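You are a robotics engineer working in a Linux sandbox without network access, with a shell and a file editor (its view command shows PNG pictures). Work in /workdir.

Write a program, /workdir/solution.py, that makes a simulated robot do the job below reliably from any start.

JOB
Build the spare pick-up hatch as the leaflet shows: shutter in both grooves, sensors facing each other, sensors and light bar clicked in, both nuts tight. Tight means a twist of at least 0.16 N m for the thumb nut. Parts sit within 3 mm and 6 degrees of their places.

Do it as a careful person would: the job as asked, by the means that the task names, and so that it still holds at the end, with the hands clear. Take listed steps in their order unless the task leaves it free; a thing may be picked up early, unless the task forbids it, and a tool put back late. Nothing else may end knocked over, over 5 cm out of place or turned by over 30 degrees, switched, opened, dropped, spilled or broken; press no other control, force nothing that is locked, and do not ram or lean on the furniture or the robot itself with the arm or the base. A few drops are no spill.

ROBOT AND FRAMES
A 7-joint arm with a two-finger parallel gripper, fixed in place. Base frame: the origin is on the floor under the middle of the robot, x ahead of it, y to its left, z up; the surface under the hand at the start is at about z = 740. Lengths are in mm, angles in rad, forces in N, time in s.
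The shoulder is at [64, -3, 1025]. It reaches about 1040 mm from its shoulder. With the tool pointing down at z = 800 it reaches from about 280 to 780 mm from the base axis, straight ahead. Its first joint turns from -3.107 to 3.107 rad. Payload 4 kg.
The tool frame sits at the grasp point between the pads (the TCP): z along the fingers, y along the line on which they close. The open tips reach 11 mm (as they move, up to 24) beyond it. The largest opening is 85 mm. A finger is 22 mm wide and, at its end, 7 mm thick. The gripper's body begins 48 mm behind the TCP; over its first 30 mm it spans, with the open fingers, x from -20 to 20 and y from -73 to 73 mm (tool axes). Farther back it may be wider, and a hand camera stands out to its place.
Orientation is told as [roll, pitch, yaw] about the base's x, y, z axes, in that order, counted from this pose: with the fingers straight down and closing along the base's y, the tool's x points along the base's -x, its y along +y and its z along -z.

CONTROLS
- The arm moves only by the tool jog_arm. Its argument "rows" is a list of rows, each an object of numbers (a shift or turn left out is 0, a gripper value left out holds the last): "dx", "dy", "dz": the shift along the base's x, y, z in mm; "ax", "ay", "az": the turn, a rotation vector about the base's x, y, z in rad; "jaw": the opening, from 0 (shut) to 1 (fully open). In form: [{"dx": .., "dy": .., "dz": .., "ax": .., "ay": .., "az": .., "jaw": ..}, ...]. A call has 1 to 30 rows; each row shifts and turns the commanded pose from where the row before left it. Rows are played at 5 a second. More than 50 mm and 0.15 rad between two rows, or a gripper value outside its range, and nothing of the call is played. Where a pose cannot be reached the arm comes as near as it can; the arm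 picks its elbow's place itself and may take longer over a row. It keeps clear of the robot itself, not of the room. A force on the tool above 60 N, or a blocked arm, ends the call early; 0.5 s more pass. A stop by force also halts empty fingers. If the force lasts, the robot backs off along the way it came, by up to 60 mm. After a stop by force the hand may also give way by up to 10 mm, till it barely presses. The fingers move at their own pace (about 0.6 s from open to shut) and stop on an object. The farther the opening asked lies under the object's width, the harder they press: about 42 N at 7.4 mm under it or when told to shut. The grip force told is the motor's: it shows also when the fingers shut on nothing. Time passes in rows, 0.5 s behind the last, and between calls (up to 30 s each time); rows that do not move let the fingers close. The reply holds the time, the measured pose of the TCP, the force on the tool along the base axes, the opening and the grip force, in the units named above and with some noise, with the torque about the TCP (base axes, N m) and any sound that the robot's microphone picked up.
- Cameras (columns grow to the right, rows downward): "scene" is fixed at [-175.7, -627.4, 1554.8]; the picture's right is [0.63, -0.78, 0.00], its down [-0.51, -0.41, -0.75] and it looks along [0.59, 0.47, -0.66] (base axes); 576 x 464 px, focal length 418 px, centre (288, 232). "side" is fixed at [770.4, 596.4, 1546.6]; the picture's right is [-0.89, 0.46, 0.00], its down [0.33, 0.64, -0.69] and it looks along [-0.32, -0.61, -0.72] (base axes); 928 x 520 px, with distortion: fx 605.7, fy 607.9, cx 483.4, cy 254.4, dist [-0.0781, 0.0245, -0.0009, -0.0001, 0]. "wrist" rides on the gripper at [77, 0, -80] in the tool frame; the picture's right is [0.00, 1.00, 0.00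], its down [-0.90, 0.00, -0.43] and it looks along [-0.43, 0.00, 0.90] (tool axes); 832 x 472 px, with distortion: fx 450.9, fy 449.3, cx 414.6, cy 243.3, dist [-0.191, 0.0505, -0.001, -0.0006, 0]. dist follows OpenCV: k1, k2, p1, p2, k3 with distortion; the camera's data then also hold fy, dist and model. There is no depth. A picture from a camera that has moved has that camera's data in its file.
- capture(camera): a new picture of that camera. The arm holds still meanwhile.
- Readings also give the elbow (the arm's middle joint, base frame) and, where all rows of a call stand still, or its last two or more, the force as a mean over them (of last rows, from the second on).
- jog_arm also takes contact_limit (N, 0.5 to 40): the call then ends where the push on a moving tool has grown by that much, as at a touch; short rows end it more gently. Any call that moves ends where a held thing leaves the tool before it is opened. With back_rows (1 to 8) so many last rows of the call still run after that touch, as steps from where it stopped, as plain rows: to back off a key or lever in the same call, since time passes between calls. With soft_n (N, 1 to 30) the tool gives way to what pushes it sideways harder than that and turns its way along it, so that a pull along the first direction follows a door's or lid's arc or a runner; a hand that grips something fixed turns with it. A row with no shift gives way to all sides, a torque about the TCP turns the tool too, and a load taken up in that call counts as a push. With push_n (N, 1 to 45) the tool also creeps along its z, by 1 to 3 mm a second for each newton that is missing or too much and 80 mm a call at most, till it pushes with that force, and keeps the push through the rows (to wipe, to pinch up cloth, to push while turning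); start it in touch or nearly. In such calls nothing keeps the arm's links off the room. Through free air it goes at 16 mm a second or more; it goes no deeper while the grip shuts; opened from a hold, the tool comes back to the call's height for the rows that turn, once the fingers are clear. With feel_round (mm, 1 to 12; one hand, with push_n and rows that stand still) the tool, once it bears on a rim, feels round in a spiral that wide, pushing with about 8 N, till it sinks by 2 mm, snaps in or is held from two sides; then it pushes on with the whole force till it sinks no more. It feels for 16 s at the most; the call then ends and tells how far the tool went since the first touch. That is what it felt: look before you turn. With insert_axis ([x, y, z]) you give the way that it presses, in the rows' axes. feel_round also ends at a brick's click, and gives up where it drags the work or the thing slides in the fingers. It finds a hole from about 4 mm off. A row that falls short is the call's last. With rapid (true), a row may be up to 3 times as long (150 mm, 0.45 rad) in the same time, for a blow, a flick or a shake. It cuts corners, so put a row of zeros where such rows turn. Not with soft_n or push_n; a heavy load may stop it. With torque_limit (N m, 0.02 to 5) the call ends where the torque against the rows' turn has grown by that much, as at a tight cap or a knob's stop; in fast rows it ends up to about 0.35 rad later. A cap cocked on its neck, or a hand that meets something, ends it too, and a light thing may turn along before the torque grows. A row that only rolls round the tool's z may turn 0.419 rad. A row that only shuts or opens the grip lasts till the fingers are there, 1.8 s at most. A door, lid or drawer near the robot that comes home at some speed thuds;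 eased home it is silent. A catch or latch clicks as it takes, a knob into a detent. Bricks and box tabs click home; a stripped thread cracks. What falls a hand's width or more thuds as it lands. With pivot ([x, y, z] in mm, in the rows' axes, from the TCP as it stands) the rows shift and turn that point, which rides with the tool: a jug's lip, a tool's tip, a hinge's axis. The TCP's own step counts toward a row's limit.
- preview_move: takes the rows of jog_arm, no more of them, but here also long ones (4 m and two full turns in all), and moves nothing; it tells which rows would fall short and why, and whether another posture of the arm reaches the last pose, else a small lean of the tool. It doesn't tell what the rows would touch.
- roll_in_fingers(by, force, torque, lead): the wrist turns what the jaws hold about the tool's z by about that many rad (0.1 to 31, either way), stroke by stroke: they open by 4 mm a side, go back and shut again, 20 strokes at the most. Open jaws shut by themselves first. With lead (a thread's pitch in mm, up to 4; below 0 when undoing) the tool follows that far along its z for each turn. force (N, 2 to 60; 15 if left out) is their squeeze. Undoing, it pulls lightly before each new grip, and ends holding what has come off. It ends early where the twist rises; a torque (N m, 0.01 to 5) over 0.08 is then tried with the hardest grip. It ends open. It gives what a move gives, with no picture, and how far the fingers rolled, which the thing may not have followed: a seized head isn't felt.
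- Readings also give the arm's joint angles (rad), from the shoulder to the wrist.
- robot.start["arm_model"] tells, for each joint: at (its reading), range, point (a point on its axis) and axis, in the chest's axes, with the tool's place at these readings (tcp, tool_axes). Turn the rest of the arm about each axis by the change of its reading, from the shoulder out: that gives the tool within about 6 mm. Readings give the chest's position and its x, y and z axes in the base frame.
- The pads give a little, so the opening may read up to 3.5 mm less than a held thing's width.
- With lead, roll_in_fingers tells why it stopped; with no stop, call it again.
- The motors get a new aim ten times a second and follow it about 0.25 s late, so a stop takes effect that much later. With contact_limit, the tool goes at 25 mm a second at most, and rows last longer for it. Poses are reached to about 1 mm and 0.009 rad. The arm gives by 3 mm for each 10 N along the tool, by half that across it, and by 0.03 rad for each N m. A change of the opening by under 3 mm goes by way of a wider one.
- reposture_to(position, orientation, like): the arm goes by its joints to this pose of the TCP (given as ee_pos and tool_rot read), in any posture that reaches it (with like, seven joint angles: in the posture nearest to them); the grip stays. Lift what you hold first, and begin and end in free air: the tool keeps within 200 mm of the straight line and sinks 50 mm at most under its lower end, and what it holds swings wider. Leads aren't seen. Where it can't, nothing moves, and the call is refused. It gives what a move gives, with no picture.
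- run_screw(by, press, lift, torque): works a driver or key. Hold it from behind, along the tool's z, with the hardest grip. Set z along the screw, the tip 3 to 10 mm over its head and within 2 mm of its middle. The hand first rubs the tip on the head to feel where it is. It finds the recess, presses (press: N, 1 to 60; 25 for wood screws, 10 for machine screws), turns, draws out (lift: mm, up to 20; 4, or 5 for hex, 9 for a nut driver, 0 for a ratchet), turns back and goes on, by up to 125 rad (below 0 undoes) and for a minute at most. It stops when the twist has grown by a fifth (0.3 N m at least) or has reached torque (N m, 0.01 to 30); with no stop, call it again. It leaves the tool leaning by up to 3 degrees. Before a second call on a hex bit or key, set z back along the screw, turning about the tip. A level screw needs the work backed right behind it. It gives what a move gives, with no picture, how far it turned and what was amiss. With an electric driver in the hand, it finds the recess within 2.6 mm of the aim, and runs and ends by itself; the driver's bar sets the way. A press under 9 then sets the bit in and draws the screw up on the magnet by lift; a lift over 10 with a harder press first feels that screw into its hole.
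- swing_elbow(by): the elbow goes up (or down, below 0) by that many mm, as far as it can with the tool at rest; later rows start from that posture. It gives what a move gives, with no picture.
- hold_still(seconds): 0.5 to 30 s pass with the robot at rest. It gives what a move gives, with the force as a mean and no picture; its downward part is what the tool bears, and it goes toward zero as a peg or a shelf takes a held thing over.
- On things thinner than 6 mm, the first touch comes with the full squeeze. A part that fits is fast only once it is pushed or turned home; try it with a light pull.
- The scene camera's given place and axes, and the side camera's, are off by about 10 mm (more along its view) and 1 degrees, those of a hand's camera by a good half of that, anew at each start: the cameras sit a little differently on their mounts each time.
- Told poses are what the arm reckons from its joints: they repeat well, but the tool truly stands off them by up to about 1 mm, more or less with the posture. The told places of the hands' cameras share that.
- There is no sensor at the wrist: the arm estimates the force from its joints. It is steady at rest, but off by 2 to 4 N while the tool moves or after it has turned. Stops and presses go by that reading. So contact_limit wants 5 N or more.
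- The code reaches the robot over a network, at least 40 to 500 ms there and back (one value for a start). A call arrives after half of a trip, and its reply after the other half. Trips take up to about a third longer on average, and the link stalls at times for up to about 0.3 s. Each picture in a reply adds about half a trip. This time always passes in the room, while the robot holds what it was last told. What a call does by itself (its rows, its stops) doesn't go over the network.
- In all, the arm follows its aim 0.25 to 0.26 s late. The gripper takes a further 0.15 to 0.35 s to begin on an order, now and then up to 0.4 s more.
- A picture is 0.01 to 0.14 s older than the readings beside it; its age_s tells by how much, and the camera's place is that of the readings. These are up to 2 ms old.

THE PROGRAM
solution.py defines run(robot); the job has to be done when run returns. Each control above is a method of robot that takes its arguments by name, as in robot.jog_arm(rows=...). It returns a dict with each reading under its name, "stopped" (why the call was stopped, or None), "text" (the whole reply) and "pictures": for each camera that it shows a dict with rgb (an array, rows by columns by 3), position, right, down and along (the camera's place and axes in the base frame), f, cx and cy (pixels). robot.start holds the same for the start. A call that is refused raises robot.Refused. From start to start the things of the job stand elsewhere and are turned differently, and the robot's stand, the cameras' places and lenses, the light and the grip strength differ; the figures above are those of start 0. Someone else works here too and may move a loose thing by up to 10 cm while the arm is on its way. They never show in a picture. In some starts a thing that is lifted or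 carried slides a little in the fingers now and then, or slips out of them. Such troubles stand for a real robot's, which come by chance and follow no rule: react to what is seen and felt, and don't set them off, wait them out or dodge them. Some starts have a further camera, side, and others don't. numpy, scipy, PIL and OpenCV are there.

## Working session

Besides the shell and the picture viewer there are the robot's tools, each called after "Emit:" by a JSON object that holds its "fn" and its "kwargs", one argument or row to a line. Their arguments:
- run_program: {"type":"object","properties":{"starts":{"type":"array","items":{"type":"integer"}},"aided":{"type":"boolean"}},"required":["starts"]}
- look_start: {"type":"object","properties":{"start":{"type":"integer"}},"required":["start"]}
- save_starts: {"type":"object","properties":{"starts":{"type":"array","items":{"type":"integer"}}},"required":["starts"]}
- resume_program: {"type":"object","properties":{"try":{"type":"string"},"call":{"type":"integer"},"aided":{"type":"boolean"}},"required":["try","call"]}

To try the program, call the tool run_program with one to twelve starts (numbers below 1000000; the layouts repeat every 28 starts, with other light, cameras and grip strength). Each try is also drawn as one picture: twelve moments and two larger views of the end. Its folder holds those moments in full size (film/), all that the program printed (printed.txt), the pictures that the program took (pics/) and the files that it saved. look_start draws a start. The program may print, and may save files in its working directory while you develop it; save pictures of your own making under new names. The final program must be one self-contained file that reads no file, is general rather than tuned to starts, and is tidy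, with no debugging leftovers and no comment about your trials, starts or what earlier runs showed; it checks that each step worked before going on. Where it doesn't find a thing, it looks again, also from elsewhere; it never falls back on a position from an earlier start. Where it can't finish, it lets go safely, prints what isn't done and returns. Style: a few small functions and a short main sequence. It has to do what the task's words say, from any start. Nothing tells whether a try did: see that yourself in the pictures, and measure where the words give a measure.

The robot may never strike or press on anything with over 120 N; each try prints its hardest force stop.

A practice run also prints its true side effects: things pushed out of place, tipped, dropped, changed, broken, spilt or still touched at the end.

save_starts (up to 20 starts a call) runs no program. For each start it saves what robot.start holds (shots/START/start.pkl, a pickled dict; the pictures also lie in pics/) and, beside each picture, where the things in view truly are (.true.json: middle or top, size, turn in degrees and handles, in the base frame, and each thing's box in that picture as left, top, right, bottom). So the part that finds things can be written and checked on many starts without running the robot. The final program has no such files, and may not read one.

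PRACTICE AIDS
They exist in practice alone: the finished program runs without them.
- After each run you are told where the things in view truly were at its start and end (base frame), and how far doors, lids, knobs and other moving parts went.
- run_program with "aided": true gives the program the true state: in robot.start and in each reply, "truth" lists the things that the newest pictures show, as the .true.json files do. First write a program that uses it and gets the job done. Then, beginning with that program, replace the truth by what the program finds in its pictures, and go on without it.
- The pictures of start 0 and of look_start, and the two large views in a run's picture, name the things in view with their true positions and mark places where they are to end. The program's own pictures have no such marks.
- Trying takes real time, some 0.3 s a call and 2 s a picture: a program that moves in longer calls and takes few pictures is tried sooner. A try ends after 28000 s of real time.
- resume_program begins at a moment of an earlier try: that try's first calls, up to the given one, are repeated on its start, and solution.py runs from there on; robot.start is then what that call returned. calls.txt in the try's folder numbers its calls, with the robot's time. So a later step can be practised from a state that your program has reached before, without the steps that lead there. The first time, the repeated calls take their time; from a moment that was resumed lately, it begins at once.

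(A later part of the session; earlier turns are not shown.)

```bash
cd /workdir && cp sol.py solution.py && head -1 runs/040_start423/log.txt | cut -c1-700; cut -c1-210 runs/040_start423/log.txt | grep -v '^  File\|^    [a-z~^]' | sed -n '/== shutter/,$p' | head -120
```

```text
things [('sill', 378, 299, -11), ('leaflet', 781, 415, -50), ('head bar', 551, 162, 46), ('door guide', 302, 627, -134), ('door guide', 228, 676, -114), ('parts board', 279, 674, -34), ('shutter', 300, 705, -33), ('bay grid', 644, -29, 90), ('light bar', 606, 112, 24), ('cup rail', 758, 37, 151), ('cup rail', 774, 133, 151), ('sender', 167, 401, 104), ('receiver', -8, 506, 162), ('thumb nut', 55, 408, 156), ('thumb nut', 127, 557, 146)] table 740.0 mount [ -0.7  -0.1 -13.8 -12.   -1.1   9.9] told [ 0.  -0.   0.8  0.   0.   0. ]
== shutter [ 300.5  704.8  752.    16.3   -5.4 -584.2] call 236 t 536.2
  shift parts board [ 44.6 -27.7  12. ] [ -6.5  -11.26   0.  ] gone [-2.77 -3.54 -0.06  0.    0.    0.01] span 742.8048607373315
  #240 fit parts board 0.89 [-0.   4.4 -0.1  0.   0.   0.6] true-est [ 1.2 -1.3 -1.2] tilt 0
  #251 fit parts board 0.87 [ -0.5  -0.   -0.2  -0.   -0.  -16.2] true-est [ 2.  -0.8 -0.9] tilt 0
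  shift parts board [ 44.6 -27.7  12. ] [ 7.07 -7.07  0.  ] gone [-10.54  -4.52  -0.37   0.     0.    -0.05] span 730.816330042765
  #255 fit parts board 0.78 [-0.6  0.6 -0.1 -0.   0.1 -2. ] true-est [-0.7 -0.5 -1.8] tilt 0
  #265 fit parts board 0.79 [-1.3 -0.2 -0.  -0.   0.1  5.9] true-est [-0.4 -0.6 -1.7] tilt 0
  take w 10.0 34.0 tool [  5.  -0. 159.] axis [-0.34  0.   -0.94] wrist [717.21   1.49   1.43]
  #269 fit shutter 0.70 [-6.4 -0.2 -0.1 12.7  0.1 -8.3] true-est [-2.9  0.9 -0.2] tilt 3
  #274 memo 0.00 447 [ 0. -0. -0.] true-est [-2.5  0.4 -0.8] tilt 3
  #278 hold [ 0.  -0.   0.1] true-est [-5.   0.9 -2. ] tilt 0
  #278 fit sill 0.83 [-0.7  0.2  0.1  0.3 -0.6  1.7] true-est [-1.2  1.  -0.9] tilt 0
  #280 hold [ 0.  -0.1  0.2] true-est [-5.2  0.3 -1.7] tilt 0
  #280 fit sill 0.84 [-0.3 -0.1  0.1  0.6 -0.6  0.4] true-est [-0.9  0.9 -0.8] tilt 0
  #283 hold [ 0.  -0.1  0.2] true-est [-6.8  0.3 -2.6] tilt 2
  lower to 146: 156.9 [ -4.5  -0.2 156.3   0.4   4.7  -2.7] F [-1.3, 0.5, -3.7]
  #285 hold [ 0.  -0.1  0.1] true-est [-7.7  0.6 -2.8] tilt 2
  #285 fit sill 0.82 [ 0.2  0.2  0.   0.7 -0.6  0.4] true-est [-1.   1.1 -0.9] tilt 0
  #288 hold [ 0.  -0.1  0.2] true-est [-6.7  0.6 -3.1] tilt 1
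  lower to 146: 157.1 [ -3.2  -0.2 156.8  -0.5   2.5  -1.7] F [2.1, -0.2, -1.6]
  #290 hold [ 0.  -0.1  0.3] true-est [-6.5 -0.2 -2.3] tilt 1
  #290 fit sill 0.81 [-0.2 -0.   0.1  0.6 -0.6 -0.8] true-est [-0.9  1.1 -0.8] tilt 0
  #293 hold [ 0.  -0.2  0.3] true-est [-5.1  0.2 -2.2] tilt 0
  lower to 146: 160.7 [ -0.7   0.4 160.   -1.1   5.2  -0.6] F [4.8, 0.0, -0.9]
!! shutter: it does not go into its place
found again shutter call 307 [ 293.1  691.1  752.    38.8  -12.7 -642.9] up [0. 0. 1.] askew False [([289.0, 690.0, 828.0], 2, [752.0, 904.0])]
== shutter [ 293.1  691.1  752.    38.8  -12.7 -642.9] call 307 t 671.4
  take w 10.0 34.0 tool [  3.8  -0.  158.7] axis [-0.26  0.   -0.97] wrist [713.86   1.46   1.38]
  #310 fit shutter 0.76 [-1.1 -0.4  0.  -1.1  0.2 -3.2] true-est [1.6 0.  0. ] tilt 2
  #314 memo 0.00 447 [-0.  0.  0.] true-est [2.  0.2 0.6] tilt 3
   #316 jog_ 30  686.1 [289.7, 683.4, 945.3] F [0.2, -0.5, 1.0] T [-0.03, -0.02, -0.09] gap 0.0 20.7 stopped in row 1: the held thing left the tool
!! shutter: stopped in row 1: the held thing left the tool; the commanded pose is now the measured one
found again shutter call 331 [ 296.3  696.6  752.3    0.     0.4 2494.2] up [0. 0. 1.] askew False [([292.0, 695.0, 828.0], 3, [752.0, 904.0])]
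== shutter [ 296.3  696.6  752.3    0.     0.4 2494.2] call 331 t 728.3
  take w 10.0 34.0 tool [ -8.4   0.  158.5] axis [ 0.57  0.   -0.82] wrist [713.54   1.46   1.57]
  #334 fit shutter 0.54 [ 1.2  1.9  0.  12.   0.1  2.2] true-est [ 1.3 -2.9 -0. ] tilt 3
!! shutter: it is not where it was seen
found again shutter call 348 [ 296.2  696.7  752.3    0.1    0.5 2494.3] up [0. 0. 1.] askew False [([292.0, 695.0, 828.0], 3, [752.0, 904.0])]
== shutter [ 296.2  696.7  752.3    0.1    0.5 2494.3] call 348 t 794.4
  take w 10.0 22.0 tool [ -7.3   0.  158.9] axis [ 0.5   0.   -0.87] wrist [718.58   1.49   1.5 ]
  #351 fit shutter 0.64 [ 0.7  2.9 -0.  14.5  0.1 -2.3] true-est [ 1.6 -2.1  0.1] tilt 3
  #356 memo 0.00 452 [-0. -0.  0.] true-est [ 1.2 -1.6  1.4] tilt 3
  #360 hold [-0.  0.  0.] true-est [-1.5 -0.9 -0.1] tilt 0
  #360 fit sill 0.85 [-0.6 -0.2  0.   0.4 -0.4  0.3] true-est [-0.2  0.9 -0.7] tilt 0
  #362 hold [0.  0.  0.1] true-est [-1.3 -0.8 -0. ] tilt 1
  #362 fit sill 0.85 [-0.   0.1  0.   0.6 -0.5  0.5] true-est [-0.2  1.  -0.7] tilt 0
  #365 hold [0.  0.  0.1] true-est [-1.5  0.1  0.2] tilt 0
  lower to 146: 145.5 [  0.6   0.3 145.3   1.5  -1.7   1.5] F [1.4, 0.6, -2.1]
  #368 hold [0.  0.  0.2] true-est [-1.1  0.8  0.3] tilt 0
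  lower to -3: 1.5 [ 0.3  1.1  1.2  2.6 -2.2  2.6] F [0.8, -1.6, -1.1]
  #372 fit sill 0.77 [ 1.2  0.   0.   1.2 -1.8 -1.2] true-est [-1.6  1.  -0.5] tilt 0
  #372 fit shutter 0.79 [-0.3  0.4 -0.  -0.7 -0.6 -1. ] true-est [-1.5  0.4 -0.4] tilt 0
  seated [-0.3 65.4 12.6 -0.7 -0.6 -1. ]
== head bar [551.2 161.8 740.    0.1  -0.2 800.6] call 372 t 864.6
  take w 26.0 38.0 tool [ 0.   0.  27.2] axis [ 0.  0. -1.] wrist [519.64   0.73   0.48]
  #375 fit head bar 0.27 [ 1.6  5.1 -0.   0.   0.  18.7] true-est [ -4.1 -24.8   0.4] tilt 0
!! head bar: it is not where it was seen
found again head bar call 389 [529.3 181.  740.    0.   -0.1 819.9] up [0. 0. 1.] askew False [([528.0, 181.0, 751.0], 0, [740.0, 763.0])]
== head bar [529.3 181.  740.    0.   -0.1 819.9] call 389 t 924.2
  fetch to [580.  30. 740.   0.   0.   0.]
  take w 26.0 50.0 tool [-37.2   0.   26.7] axis [ 0.  0. -1.] wrist [472.5    0.62   0.49]
  #392 fit head bar 0.71 [-0.4 -0.1  0.1 -0.  -0.  -1.5] true-est [-0.5 -1.1  0.5] tilt 0
!! head bar: the fingers met something
found again head bar call 402 [529.2 181.3 739.9   0.1  -0.2 819.8] up [0. 0. 1.] askew False [([528.0, 181.0, 751.0], 0, [740.0, 763.0])]
== head bar [529.2 181.3 739.9   0.1  -0.2 819.8] call 402 t 982.4
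  fetch to [580.  30. 740.   0.   0.   0.]
  take w 26.0 50.0 tool [-37.2   0.   26.7] axis [ 0.  0. -1.] wrist [472.47   0.62   0.49]
  #405 fit head bar 0.69 [-0.6 -0.2  0.1 -0.  -0.  -2.2] true-est [-0.4 -0.9  0.5] tilt 0
!! head bar: the fingers met something
found again head bar call 415 [529.2 181.  740.    0.2  -0.5 820.4] up [0. 0. 1.] askew False [([528.0, 181.0, 751.0], 0, [740.0, 763.0])]
== head bar [529.2 181.  740.    0.2  -0.5 820.4] call 415 t 1014.0
  fetch to [580.  30. 740.   0.   0.   0.]
  take w 26.0 50.0 tool [-77.5   0.   26.7] axis [ 0.  0. -1.] wrist [437.31   0.54   0.53]
  #418 fit head bar 0.80 [-0.7  0.2  0.1 -0.   0.1  2.1] true-est [-0.1 -0.6  0.5] tilt 0
!! head bar: the fingers met something
found again head bar call 428 [529.2 181.1 740.    0.2  -0.7 820.2] up [0. 0. 1.] askew False [([528.0, 181.0, 751.0], 0, [740.0, 763.0])]
== head bar [529.2 181.1 740.    0.2  -0.7 820.2] call 428 t 1043.8
  fetch to [ 490.    30.   740.     0.     0.  2356.2]
  take w 26.0 50.0 tool [-77.5   0.   26.7] axis [ 0.  0. -1.] wrist [437.33   0.54  -2.61]
  #433 fit head bar 0.98 [ 0.2 -0.4  0.  -0.   0.   3. ] true-est [1.1 1.2 0.5] tilt 0
!! head bar: the fingers met something
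found again head bar call 445 [529.3 181.2 740.    0.2  -0.7 819.3] up [0. 0. 1.] askew False [([528.0, 181.0, 751.0], 0, [740.0, 763.0])]
== head bar [529.3 181.2 740.    0.2  -0.7 819.3] call 445 t 1091.5
  fetch to [ 490.    30.   740.     0.     0.  2356.2]
  take w 26.0 50.0 tool [-77.5   0.   26.7] axis [ 0.  0. -1.] wrist [437.38   0.54  -2.61]
  #450 fit head bar 0.98 [ 0.2 -0.3  0.1 -0.   0.   3.6] true-est [1.2 1.1 0.6] tilt 0
!! head bar: the fingers met something
found again head bar call 462 [529.2 181.1 740.    0.3  -0.8 817.2] up [0. 0. 1.] askew False [([528.0, 181.0, 751.0], 0, [740.0, 763.0])]
== head bar [529.2 181.1 740.    0.3  -0.8 817.2] call 462 t 1139.1
  fetch to [580.  30. 740.   0.   0.   0.]
  take w 26.0 50.0 tool [-37.2   0.   26.7] axis [ 0.  0. -1.] wrist [472.2    0.62   0.48]
  #465 fit head bar 0.68 [-0.6 -0.1  0.1 -0.  -0.1 -0.9] true-est [-0.3 -0.9  0.6] tilt 0
!! head bar: the fingers met something
found again head bar call 475 [529.1 181.  740.    0.4  -1.  817.8] up [0. 0. 1.] askew False [([528.0, 181.0, 751.0], 0, [740.0, 763.0])]
== head bar [529.1 181.  740.    0.4  -1.  817.8] call 475 t 1169.1
  fetch to [ 490.    30.   740.     0.     0.  2356.2]
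  take w 26.0 50.0 tool [-37.2   0.   26.7] axis [ 0.  0. -1.] wrist [472.06   0.62  -2.66]
  #480 fit head bar 0.97 [ 0.2 -0.4  0.  -0.   0.   1.2] true-est [1.  1.2 0.6] tilt 0
!! head bar: the fingers met something
found again head bar call 492 [529.4 181.1 740.    0.4  -1.2 817.8] up [0. 0. 1.] askew False [([528.0, 181.0, 751.0], 0, [740.0, 763.0])]
== head bar [529.4 181.1 740.    0.4  -1.2 817.8] call 492 t 1217.2
  fetch to [ 490.    30.   740.     0.     0.  2356.2]
  take w 26.0 50.0 tool [-34.8   0.   28.2] axis [-0.17  0.   -0.98] wrist [522.05   0.89  -2.77]
  #497 fit head bar 0.98 [ 0.4 -0.2  0.  -0.   0.   0.5] true-est [1.3 1.2 0.5] tilt 0
!! head bar: the fingers missed it
found again head bar call 511 [529.1 180.9 739.9   0.4  -1.3 799.9] up [0. 0. 1.] askew False [([528.0, 181.0, 751.0], 0, [740.0, 763.0])]
== head bar [529.1 180.9 739.9   0.4  -1.3 799.9] call 511 t 1272.8
  fetch to [ 490.    30.   740.     0.     0.  2356.2]
  take w 26.0 50.0 tool [-34.8   0.   28.2] axis [-0.17  0.   -0.98] wrist [521.84   0.89  -2.79]
  #516 fit head bar 0.98 [ 0.2 -0.3  0.  -0.   0.   0.7] true-est [0.9 1.1 0.4] tilt 0
!! head bar: the fingers missed it
found again head bar call 530 [528.8 180.7 739.8   0.5  -1.5 777.8] up [0. 0. 1.] askew False [([528.0, 181.0, 751.0], 0, [740.0, 763.0])]
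== head bar [528.8 180.7 739.8   0.5  -1.5 777.8] call 530 t 1328.7
  fetch to [580.  30. 740.   0.   0.   0.]
  take w 26.0 50.0 tool [-77.5   0.   26.7] axis [ 0.  0. -1.] wrist [435.     0.53   0.48]
  #534 fit head bar 0.81 [-0.8  0.2  0.  -0.   0.1  3.4] true-est [ 0.4 -0.6  0.3] tilt 0
!! head bar: the fingers met something
found again head bar call 544 [528.9 180.6 739.8   0.5  -1.5 777.1] up [0. 0. 1.] askew False [([528.0, 181.0, 751.0], 0, [740.0, 763.0])]
== head bar [528.9 180.6 739.8   0.5  -1.5 777.1] call 544 t 1359.1
  fetch to [580.  30. 740.   0.   0.   0.]
```

View /workdir/runs/040_start423/film.png

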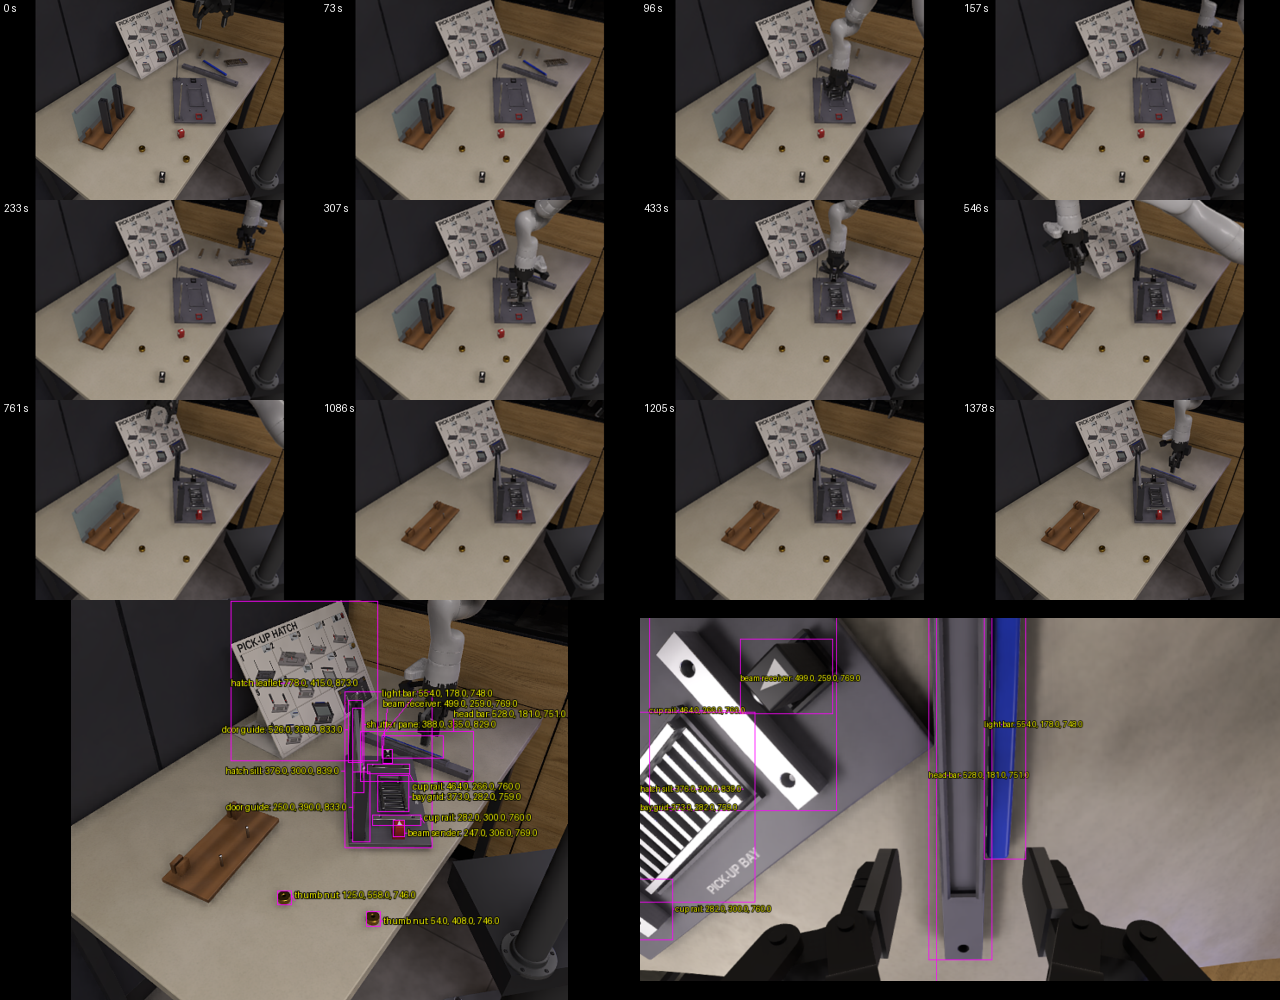

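```bash
cd /workdir && cut -c1-230 runs/040_start423/log.txt | grep -v '^  File\|^    [a-z~^]' | sed -n '2,48p'; sed -n '12,50p' runs/040_start423/all.txt | cut -c1-110; ls runs/040_start423/film
```

```text
== bay grid [ 644.1  -28.7  740.4    0.1   -0.1 1572.8] call 21 t 27.2
  take w 56.0 80.0 tool [ 0.   0.  25.5] axis [ 0.  0. -1.] wrist [587.03   0.89  -1.52]
  #26 fit bay grid 0.89 [ 0.2 -2.6  0.2 -0.1 -0.3 23.1] true-est [-0.5  1.7  0.6] tilt 0
  #30 memo 0.00 1273 [ 0.1 -0.1 -1.1] true-est [-64.5   0.8   0.9] tilt 0
  #33 hold [ 0.  -0.1 -0.1] true-est [25.5  0.3  8.8] tilt 149
  #33 fit sill 0.70 [-0.1  0.4  0.3  0.1 -0.5 -1. ] true-est [-1.7  0.2 -0.2] tilt 0
  #35 hold [ 0.  -0.1 -0.9] true-est [28.2  0.  -0.9] tilt 170
  #35 fit sill 0.62 [-0.  -0.3  0.3  0.3 -0.8 -0.2] true-est [-1.7 -0.2 -0.2] tilt 0
  #38 hold [ 0.   6.6 -0.4] true-est [27.9 -0.4  0.5] tilt 179
  lower to -3: 6.7 [-0.  -0.8  6.5 -0.5  2.1  4.6] F [-0.3, -1.5, -0.1]
   #39 jog_ 3 {'push_n': 9, 'feel_round': 3, 'insert_axis': [0, 0, -1]} 108.1 [375.1, 293.5, 776.7] F [-1.3, -3.1, 8.4] T [0.35, 0.14, -0.24] gap 55.9 26.3 the tool went since the first touch: [1.9, 10.5, -1.3]
  #41 hold [ 0.   6.5 -0.5] true-est [27.2  0.3 -0.3] tilt 180
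  lower to -3: 5.2 [  0.2 -11.8   5.   -3.5  -4.3  -3.9] F [-1.0, 2.0, -1.3]
  #43 hold [ 0.   6.3 -1.8] true-est [27.  -0.5 -1. ] tilt 180
  #43 fit sill 0.46 [ 0.1  0.3  0.3 -0.1 -0.4 -0.1] true-est [-1.9  0.1 -0.2] tilt 0
  #45 hold [ 0.   6.4 -1.5] true-est [27.6  0.  -0.6] tilt 180
  #45 fit sill 0.58 [-0.2 -0.2  0.3  0.1 -0.9  1.6] true-est [-1.6 -0.2 -0.2] tilt 0
  #48 hold [ 0.   6.4 -1.6] true-est [27.9 -0.1 -0.8] tilt 180
  lower to -3: 6.3 [-1.2 -0.2  6.3 -0.2  0.1  3.7] F [-0.9, 0.9, -0.5]
   #49 jog_ 3 {'push_n': 9, 'feel_round': 3, 'insert_axis': [0, 0, -1]} 128.5 [372.5, 293.5, 776.3] F [-3.7, -0.1, 7.0] T [0.1, -0.11, 0.1] gap 55.9 25.7 the tool went since the first touch: [-2.0, 11.0, -1.5]
  #51 hold [ 0.   6.6 -1.8] true-est [27.1 -0.7 -0.4] tilt 180
  lower to -3: 4.8 [  2.1 -11.1   4.7  -0.3   2.7   3.8] F [2.0, 0.6, -1.6]
  #53 hold [ 0.   6.6 -2.4] true-est [28.   0.1 -0.1] tilt 180
  #53 fit sill 0.60 [-0.7  1.   0.2 -0.1 -0.2  0. ] true-est [-1.   0.8 -0.3] tilt 0
  #55 hold [ 0.   6.7 -2.9] true-est [27.2 -0.3 -0.4] tilt 180
  #55 fit sill 0.56 [ 0.5 -0.1  0.2  0.1  0.1  0.4] true-est [-1.5  0.7 -0.3] tilt 0
  #58 hold [ 0.   6.6 -3.6] true-est [27.1 -0.1 -0.8] tilt 180
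  lower to -3: 6.6 [ 0.9 -0.1  6.4 -1.   3.6 -4.4] F [1.0, -0.1, -0.7]
   #59 jog_ 3 {'push_n': 9, 'feel_round': 3, 'insert_axis': [0, 0, -1]} 148.6 [370.9, 294.0, 776.1] F [-0.7, -1.9, 7.1] T [0.19, 0.14, -0.17] gap 55.9 25.8 the tool went since the first touch: [-0.9, 11.1, -1.8]
  #61 hold [ 0.   6.7 -3.7] true-est [28.1 -0.5 -0.6] tilt 179
  lower to -3: 4.9 [  3.9 -10.5   4.6  -3.7   6.1  -2.3] F [-0.2, 0.0, 1.8]
!! bay grid: it does not go into its place
found again bay grid call 81 [ 647.6  -57.1  739.5    0.1   -0.1 1584.3] up [0. 0. 1.] askew False [([646.0, -57.0, 746.0], 180, [740.0, 752.0])]
== bay grid [ 647.6  -57.1  739.5    0.1   -0.1 1584.3] call 81 t 206.2
  take w 56.0 80.0 tool [ 0.   0.  25.5] axis [ 0.  0. -1.] wrist [592.41   0.91  -1.46]
  #85 fit bay grid 0.75 [ 2.5 -0.7 -0.2 -0.   0.3  7.4] true-est [ 2.4  2.2 -0.7] tilt 180
  #89 memo 0.00 2859 [-0.   0.1 -0. ] true-est [ 2.6  1.2 -0.3] tilt 180
  #92 hold [-0.  -0.1 -0.3] true-est [ 1.9  0.3 -0.3] tilt 180
  #92 fit sill 0.71 [ 0.6  0.   0.1  0.2 -0.1 -0.4] true-est [-2.   0.7 -0.4] tilt 0
  #94 hold [-0.1 -0.1 -0.1] true-est [ 1.3  0.1 -0.4] tilt 180
  #94 fit sill 0.75 [-0.3 -0.   0.2  0.3 -0.6 -0.8] true-est [-1.7  0.7 -0.3] tilt 0
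  #97 hold [-0.1 -0.3 -1.4] true-est [ 1.5  0.2 -1.3] tilt 179
  lower to -3: 4.4 [-0.9 -0.9  3.9 -2.   9.   4.7] F [0.9, 0.1, -2.4]
   #98 jog_ 3 {'push_n': 9, 'feel_round': 3, 'insert_axis': [0, 0, -1]} 270.3 [370.1, 283.1, 778.3] F [9.4, -13.4, 5.0] T [0.15, -0.2, -0.66] gap 55.9 25.5 the tool went since the first touch: [-4.1, -0.6, -3.9]
  #100 hold [-0.2 -0.1 -1.2] true-est [ 2.1  0.5 -1. ] tilt 179
  lower to -3: 0.8 [ 3.4  0.5  0.1  2.8 11.1 18.6] F [-0.7, -0.3, 1.0]
  #103 fit sill 0.68 [-0.2  0.1  0.  -0.4  0.8  4.3] true-est [-1.7  0.8 -0.5] tilt 0
20 jog_ 7 27.2 [-3.5, 460.9, 1077.1] F [-1.3, -0.5, -0.8] gap 85.2 0.0 J [1.021, 0.36, -0.518, 1.489, -0.33, 1
22 jog_ 2 59.2 [-3.2, 461.0, 1077.1] F [-1.0, -0.8, -1.1] gap 79.9 0.1 J [1.021, 0.36, -0.518, 1.489, -0.33, 1
23 jog_ 30 66.2 [348.1, 426.4, 1076.9] F [-1.2, 2.5, 0.1] gap 79.9 0.0 J [0.829, 0.431, 0.044, 1.246, -0.312, 
24 jog_ 30 72.8 [641.1, -6.5, 1077.4] F [-3.1, 3.8, 1.2] gap 79.9 0.0 J [0.248, 0.731, 0.735, 0.787, -0.483, 1
25 jog_ 15 76.6 [642.4, -27.9, 825.7] F [-3.0, 2.8, -0.3] gap 79.9 0.1 J [0.302, 0.934, 0.71, 1.295, -0.613, 1
27 jog_ 2 78.1 [645.4, -28.2, 790.7] F [-1.5, 2.3, 0.7] gap 80.4 0.1 J [0.283, 0.983, 0.675, 1.307, -0.637, 1.
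28 jog_ 7 80.1 [645.8, -28.2, 765.1] F [-0.6, -0.6, -1.8] gap 79.9 0.0 J [0.276, 1.019, 0.656, 1.316, -0.656, 
29 jog_ 2 82.3 [645.7, -28.1, 765.6] F [-0.2, -0.6, -0.9] gap 55.9 25.5 J [0.274, 1.018, 0.654, 1.318, -0.656,
31 jog_ 4 84.0 [645.6, -27.8, 800.9] F [-1.8, 0.4, -1.8] gap 55.9 25.5 J [0.284, 0.967, 0.677, 1.3, -0.621, 1.
32 jog_ 21 89.0 [373.7, 282.3, 817.2] F [-2.1, 1.7, 1.0] gap 55.9 25.5 J [1.0, 0.599, 0.386, 1.92, -0.335, 0.6
34 jog_ 8 91.7 [373.1, 282.2, 788.4] F [-2.2, 0.6, 1.9] gap 55.9 26.3 J [0.976, 0.656, 0.347, 1.939, -0.367, 0
36 jog_ 1 93.0 [373.2, 282.2, 788.3] F [-2.3, 1.4, 2.5] gap 55.9 25.4 J [0.976, 0.656, 0.349, 1.941, -0.367, 0
37 jog_ 10 95.7 [373.2, 282.9, 778.3] F [-0.3, -1.5, -0.1] gap 55.9 25.6 J [0.96, 0.677, 0.33, 1.941, -0.379, 
39 jog_ 3 108.1 [375.1, 293.5, 776.7] F [-1.3, -3.1, 8.4] gap 55.9 26.3 J [0.963, 0.691, 0.323, 1.913, -0.379,
40 jog_ 6 109.6 [374.8, 293.5, 776.7] F [-1.0, 2.0, -1.3] gap 55.9 25.7 J [0.963, 0.691, 0.323, 1.913, -0.379,
42 jog_ 1 110.8 [375.2, 293.3, 782.6] F [0.4, 2.0, -2.5] gap 55.9 25.4 J [0.967, 0.679, 0.328, 1.909, -0.372, 
44 jog_ 3 112.5 [374.8, 282.1, 781.2] F [1.2, 1.9, -3.3] gap 55.9 26.1 J [0.951, 0.668, 0.323, 1.943, -0.368, 
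46 jog_ 1 113.9 [374.9, 282.3, 780.4] F [0.0, 0.6, -3.1] gap 55.9 25.6 J [0.958, 0.675, 0.33, 1.932, -0.363, 0
47 jog_ 8 115.7 [374.3, 282.2, 778.1] F [-0.9, 0.9, -0.5] gap 55.9 25.4 J [0.949, 0.677, 0.319, 1.937, -0.368,
49 jog_ 3 128.5 [372.5, 293.5, 776.3] F [-3.7, -0.1, 7.0] gap 55.9 25.7 J [0.972, 0.689, 0.319, 1.916, -0.363,
50 jog_ 6 129.9 [372.8, 293.6, 776.3] F [2.0, 0.6, -1.6] gap 55.9 25.3 J [0.969, 0.689, 0.318, 1.918, -0.363, 
52 jog_ 1 131.1 [372.6, 293.5, 783.7] F [2.2, 1.3, -1.4] gap 55.9 25.8 J [0.972, 0.672, 0.323, 1.916, -0.356, 
54 jog_ 3 132.8 [371.2, 283.6, 780.4] F [1.6, 1.1, -2.1] gap 55.9 26.2 J [0.953, 0.67, 0.318, 1.943, -0.361, 0
56 jog_ 1 134.1 [372.1, 283.1, 779.8] F [1.4, 0.8, -1.8] gap 55.9 25.7 J [0.951, 0.672, 0.316, 1.941, -0.361, 
57 jog_ 8 136.1 [372.2, 283.4, 777.9] F [1.0, -0.1, -0.7] gap 55.9 25.6 J [0.949, 0.675, 0.314, 1.943, -0.363,
59 jog_ 3 148.6 [370.9, 294.0, 776.1] F [-0.7, -1.9, 7.1] gap 55.9 25.8 J [0.967, 0.688, 0.309, 1.922, -0.358,
60 jog_ 6 150.3 [371.2, 293.9, 776.0] F [-0.2, 0.0, 1.8] gap 55.9 25.3 J [0.965, 0.686, 0.307, 1.923, -0.358, 
62 jog_ 1 151.4 [369.5, 294.7, 783.4] F [-1.0, 2.5, -2.7] gap 55.9 25.6 J [0.976, 0.674, 0.318, 1.916, -0.347,
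63 jog_ 22 156.6 [645.6, -28.6, 823.9] F [1.0, -1.4, -3.3] gap 55.9 25.6 J [0.271, 0.93, 0.66, 1.278, -0.581, 
64 jog_ 8 158.8 [644.9, -28.0, 794.5] F [1.4, 2.3, -0.4] gap 55.9 26.3 J [0.264, 0.969, 0.639, 1.3, -0.604, 1.
65 jog_ 20 163.7 [645.7, -28.0, 760.2] F [-1.2, -1.5, -1.9] gap 55.9 25.5 J [0.253, 1.018, 0.613, 1.316, -0.62
66 jog_ 2 165.1 [645.8, -28.3, 760.4] F [-1.7, -1.3, 0.0] gap 67.7 0.2 J [0.251, 1.018, 0.613, 1.314, -0.627, 
67 jog_ 6 167.0 [645.3, -28.6, 810.6] F [0.4, -2.5, -0.7] gap 67.7 0.0 J [0.262, 0.944, 0.641, 1.29, -0.583, 1
68 jog_ 2 168.4 [645.2, -28.6, 810.4] F [0.4, -3.1, 0.1] gap 85.2 0.0 J [0.262, 0.944, 0.641, 1.29, -0.583, 1.
69 jog_ 30 175.3 [573.0, -158.2, 1083.0] F [-1.9, -0.9, 0.9] gap 85.2 0.0 J [-0.22, 0.442, 0.393, 1.239, -0.45
70 jog_ 21 180.1 [477.5, -255.2, 1083.1] F [-3.5, -0.6, 1.2] gap 85.2 0.1 J [-0.742, 0.267, 0.204, 1.6, -0.677
72 jog_ 7 182.4 [516.4, -134.8, 1076.1] F [-2.1, -2.3, 1.2] gap 85.2 0.0 J [-0.524, 0.36, 0.103, 1.429, -0.522
74 jog_ 9 185.1 [626.3, -7.8, 1076.3] F [-2.4, -2.3, 0.3] gap 85.2 0.2 J [-0.253, 0.574, 0.035, 1.086, -0.501,
76 jog_ 12 201.8 [512.2, -230.4, 1081.7] F [-1.4, -2.3, 1.3] gap 85.2 0.1 J [-0.7, 0.332, 0.138, 1.499, -0.635
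00_0s.png
01_73s.png
02_96s.png
03_157s.png
04_233s.png
05_307s.png
06_433s.png
07_546s.png
08_761s.png
09_1086s.png
10_1205s.png
11_1378s.png
```

```bash
cd /workdir && ls && wc -l src/*.py sol.py solution.py && md5sum sol.py solution.py && ls runs | tail -12
```

```text
base0.py
cal0.pkl
cal9.pkl
cal_033_start306.pkl
cal_033_start308.pkl
cat.sh
dev.py
ds.py
ed.py
fs.py
h1.py
h2.py
h3.py
last.sh
lg.sh
m0.py
m1.py
m2.py
m3.py
m4.py
m5.py
m6.py
m7.py
m8.py
m9.py
mc1.pkl
mc2.pkl
mc99.pkl
mk.sh
mont.py
o1.txt
o2.txt
ov.py
pics
pm.py
rec.py
runs
shots
sol.py
solution.py
src
src_v15
src_v27
src_v29
src_v31
src_v32
src_v33
start0
t1.py
t10.py
t11.py
t12.py
t13.py
t14.py
t15.py
t16.py
t17.py
t18.py
t19.py
t2.py
t20.py
t21.py
t22.py
t23.py
t24.py
t25.py
t26.py
t27.py
t28.py
t29.py
t2b.py
t3.py
t30.py
t31.py
t32.py
t33.py
t34.py
t35.py
t36.py
t37.py
t38.py
t39.py
t4.py
t40.py
t41.py
t42.py
t43.py
t44.py
t45.py
t46.py
t47.py
t48.py
t49.py
t5.py
t50.py
t51.pkl
t51.py
t52.py
t53.py
t6.py
t7.py
t8.py
t9.py
truth.py
tw.py
v
x1.py
x2.py
x3.py
x4.py
x5.py
x6.py
x7.py
x_log.py
z1.py
   226 src/a_geometry.py
   114 src/b_parts.py
   282 src/c_vision.py
   166 src/d_search.py
   164 src/e_arm.py
   196 src/f_plan.py
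   209 src/g_bench.py
   126 src/h_find.py
   209 src/i_job.py
  1692 sol.py
  1692 solution.py
  5076 total
ae2ae75176becfef94fe57d80f750861  sol.py
ae2ae75176becfef94fe57d80f750861  solution.py
033_start307
033_start308
033_start309
033_start310
033_start311
034_start300
034_start308
039_start308
040_start305
040_start306
040_start308
040_start423
```

```bash
cd /workdir && cat src/i_job.py
```

```text
# ---------------------------------------------------------------- the job

NUDGES = 1.3 * np.array([(1, 0), (-1, 0), (0, 1), (0, -1)])
TIGHT = 0.22


def draw_near(bench, span, base, *riders):
    """Draws the sill or the parts board by its pegs, until the arm's span for the work on it is within reach."""
    for _ in range(8):
        if span(base.pose) <= FARTHEST:
            return
        peg, shift, grip = bench.planner(base, *riders).drag(span, base, *riders)
        bench.arm.open_to(grip.opening)
        bench.look_at(base, base.pose @ peg @ grip.tool)
        bench.reach_for(base, base.pose @ peg @ grip.tool)
        if not bench.spans(grip.width):
            raise Failed('the fingers missed the peg', base)
        bench.arm.pull(base.pose[:3, :3] @ shift)
        move = dragged(base.pose, peg[:3, 3], shift) @ inv(base.pose)
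        for thing in (base, *riders):
            thing.pose = move @ thing.pose
        bench.release()
        if bench.refit(base, bench.arm.look()) < 0.45:
            raise Failed('it has not followed the fingers', base)
    raise Failed(f'the {base.kind.name} does not come near enough')


def draw_shutter_near(bench, pane, goals):
    board = bench.loose(HOLDER)[0]
    grips = bench.planner(pane).onward_grips(pane, pane.footing, goals)
    tools = [inv(board.pose) @ raised(pane.pose @ grip.tool, 35) for grip in grips]
    draw_near(bench, lambda at: min((wrist_state(at @ tool)[0] for tool in tools), default=np.inf), board, pane)


def lay_elsewhere(bench, part, goals):
    """Lays the part where it is better to take, or turns it towards standing upright. Tells whether there was a way."""
    plan = bench.planner(part).carrying(part, goals)
    if plan:
        (grip, place), unsure = plan, part.askew or not part.upright
        bench.take(part, grip)
        bench.set_down(place)
        bench.release()
        part.pose, bench.likely = place, []
        if unsure:
            find_again(bench, part)
    return bool(plan)


def make_handy(bench, part, goals):
    """Lays the part elsewhere or, if it is hemmed in, one of the loose parts beside it."""
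    if lay_elsewhere(bench, part, goals):
        return
    for other in sorted(bench.others(part), key=lambda other: distance(part, other)):
        if distance(part, other) < 25 and other.kind.seats and other.kind is not SHUTTER:
            if lay_elsewhere(bench, other, [bench.sill.pose @ seat for seat in other.kind.seats[-1]]):
                return
    raise Failed('there is no way to take it', part)


def pick(bench, part, seats):
    """Takes the part with a grip in which it can be built in; returns the seat that suits this grip."""
    for _ in range(2 if part.kind is SHUTTER else 7):
        goals = [bench.sill.pose @ seat for seat in seats]
        grip, goal = bench.planner(part).building(part, goals)
        if grip:
            bench.take(part, grip)
            return inv(bench.sill.pose) @ goal
        (draw_shutter_near if part.kind is SHUTTER else make_handy)(bench, part, goals)
    raise Failed('no grip leads to its place')


def sinks_to(bench, seat, height, slack):
    """Lowers the held part, feeling round where it catches; tells whether it got down to that height."""
    if bench.lower(seat, height - 3) > height + slack and bench.held.kind.feels and not bench.arm.clicked():
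        bench.arm.feel_round(3)
        bench.lower(seat, height - 3)
    return bench.height_over(seat) <= height + slack or bench.arm.clicked()


def insert(bench, seat):
    kind = bench.held.kind
    bench.travel(leaned_into_reach(raised(bench.sill.pose @ seat, kind.entry + 35) @ inv(bench.hold)))
    bench.arm.sounds.clear()
    bench.likely += [] if kind is NUTS else [bench.sill.pose @ seat]
    for again in (0, 1, 1):
        bench.line_up(flat(*again * NUDGES[bench.misses % len(NUDGES)]) @ seat, kind.entry + 5)
        if (kind.entry < 20 or sinks_to(bench, seat, kind.entry - 11, 1)) and sinks_to(bench, seat, 0, kind.slack):
            return
        bench.misses += again
        bench.arm.move(raised(bench.arm.aim, max(5, kind.entry + 8 - bench.height_over(seat))), 8)
    raise Failed('it does not go into its place')


def press_home(bench, part, tool):
    """Presses on the part's top with the shut fingertips until it has clicked in."""
    arm, top = bench.arm, tool.copy()
    top[:3, 3] = apply(part.pose, (0, 0, part.shape.high[2])) - tip_reach(0) * tool[:3, 2]
    arm.open_to(0)
    for force in (15, 25):
        arm.move(raised(top, 12))
        arm.feel_to(raised(top, -12), force)
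        arm.move(raised(top, 12), 10)
        if arm.clicked():
            return bench.release()
    raise Failed('it has not clicked in', part)


def tighten(bench):
    """Turns the nut down until it is tight. One that jams on the way is taken off again."""
    arm, turned_by, tight = bench.arm, 0, False
    while not tight and turned_by < 60:
        angle, tight = arm.roll(31, TIGHT)
        turned_by += max(angle, 3)
    if tight and turned_by > 20:
        return
    for _ in range(3 if tight else 0):
        if not bench.spans(bench.grip.width):
            arm.roll(-31, 2 * TIGHT)
    raise Failed('it does not get tight')


def is_seated(bench, part, seats):
    misses = [step_between(bench.sill.pose @ seat, part.pose) for seat in seats]
    return any(norm(miss[:3]) < 2.8 and norm(miss[3:]) < 0.09 for miss in misses)


def is_fastened(kind):
    return kind.clicks or kind is NUTS


def check_seat(bench, part, seat):
    """Measures the part in its seat. One that neither a click nor a tight thread vouches for must be seen there."""
    view = bench.arm.look()
    with suppress(Failed):
        bench.refit_sill(view)
    part.pose, spans = bench.sill.pose @ seat, (0 if part.kind.is_long else 3, 3, 0, 0, 0, 0.02)
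    support = bench.refit(part, view, (0.7, 0.7, 0.3, 0.003, 0.003, 0.01), spans, 0.05)
    if not is_fastened(part.kind) and (support < part.kind.plain or not is_seated(bench, part, [seat])):
        raise Failed('it does not sit in its place', part)


def build_in(bench, part, seats):
    """Takes the part, sets it into its seat, fastens it, and sees that it is there."""
    seat = pick(bench, part, seats)
    insert(bench, seat)
    tool = bench.arm.pose
    if part.kind is NUTS:
        tighten(bench)
    bench.release()
    part.pose = bench.sill.pose @ seat
    if part.kind.clicks:
        press_home(bench, part, tool)
    elif part.kind.is_long:
        bench.travel(bench.hover(part, tool))
    check_seat(bench, part, seat)


def next_piece(bench, kind, seats):
    """A piece of that kind: the one that is in the seat's way, if there is one."""
    pieces, seated = bench.loose(kind) or [find_again(bench, kind.sample())], Thing(kind.shape, bench.sill.pose @ seats[0])
    return min(pieces, key=lambda piece: distance(piece, seated, 10))


def add_part(bench, kind, seats):
    part = next_piece(bench, kind, seats)
    if is_fastened(kind) or not is_seated(bench, part, seats):
        build_in(bench, part, seats)
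    bench.join(part, seats)


def recover(bench):
    """Frees the hand, and finds again what has been lost or has left the hand."""
    bench.free_hand()
    while bench.lost:
        find_again(bench, bench.lost[-1])
        bench.lost.pop()


def persist(bench, name, step, *arguments):
    """Does a step, and begins it again where something goes wrong."""
    for setbacks in range(12):
        bench.setbacks = setbacks
        try:
            if setbacks:
                recover(bench)
            return step(bench, *arguments)
        except Failed as trouble:
            print(f'{name}: {trouble}')
            for thing in (bench.held, trouble.thing):
                bench.lost += [thing] if thing and thing not in bench.lost else []
    raise Stuck(f'the {name} could not be put in its place')


def run(robot):
    bench = Bench(robot)
    steps = [(kind, seats) for kind in PARTS for seats in kind.seats]
    try:
        survey(bench)
        persist(bench, 'sill', draw_near, span_to_nuts, bench.sill)
        while steps:
            persist(bench, steps[0][0].name, add_part, *steps[0])
            steps.pop(0)
        print('The hatch is built.')
    except (Stuck, robot.Refused) as trouble:
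        print(f'Stopped: {trouble}. Not built in: ' + ', '.join(kind.name for kind, _ in steps))
    with suppress(Failed, robot.Refused):
        bench.free_hand()
```

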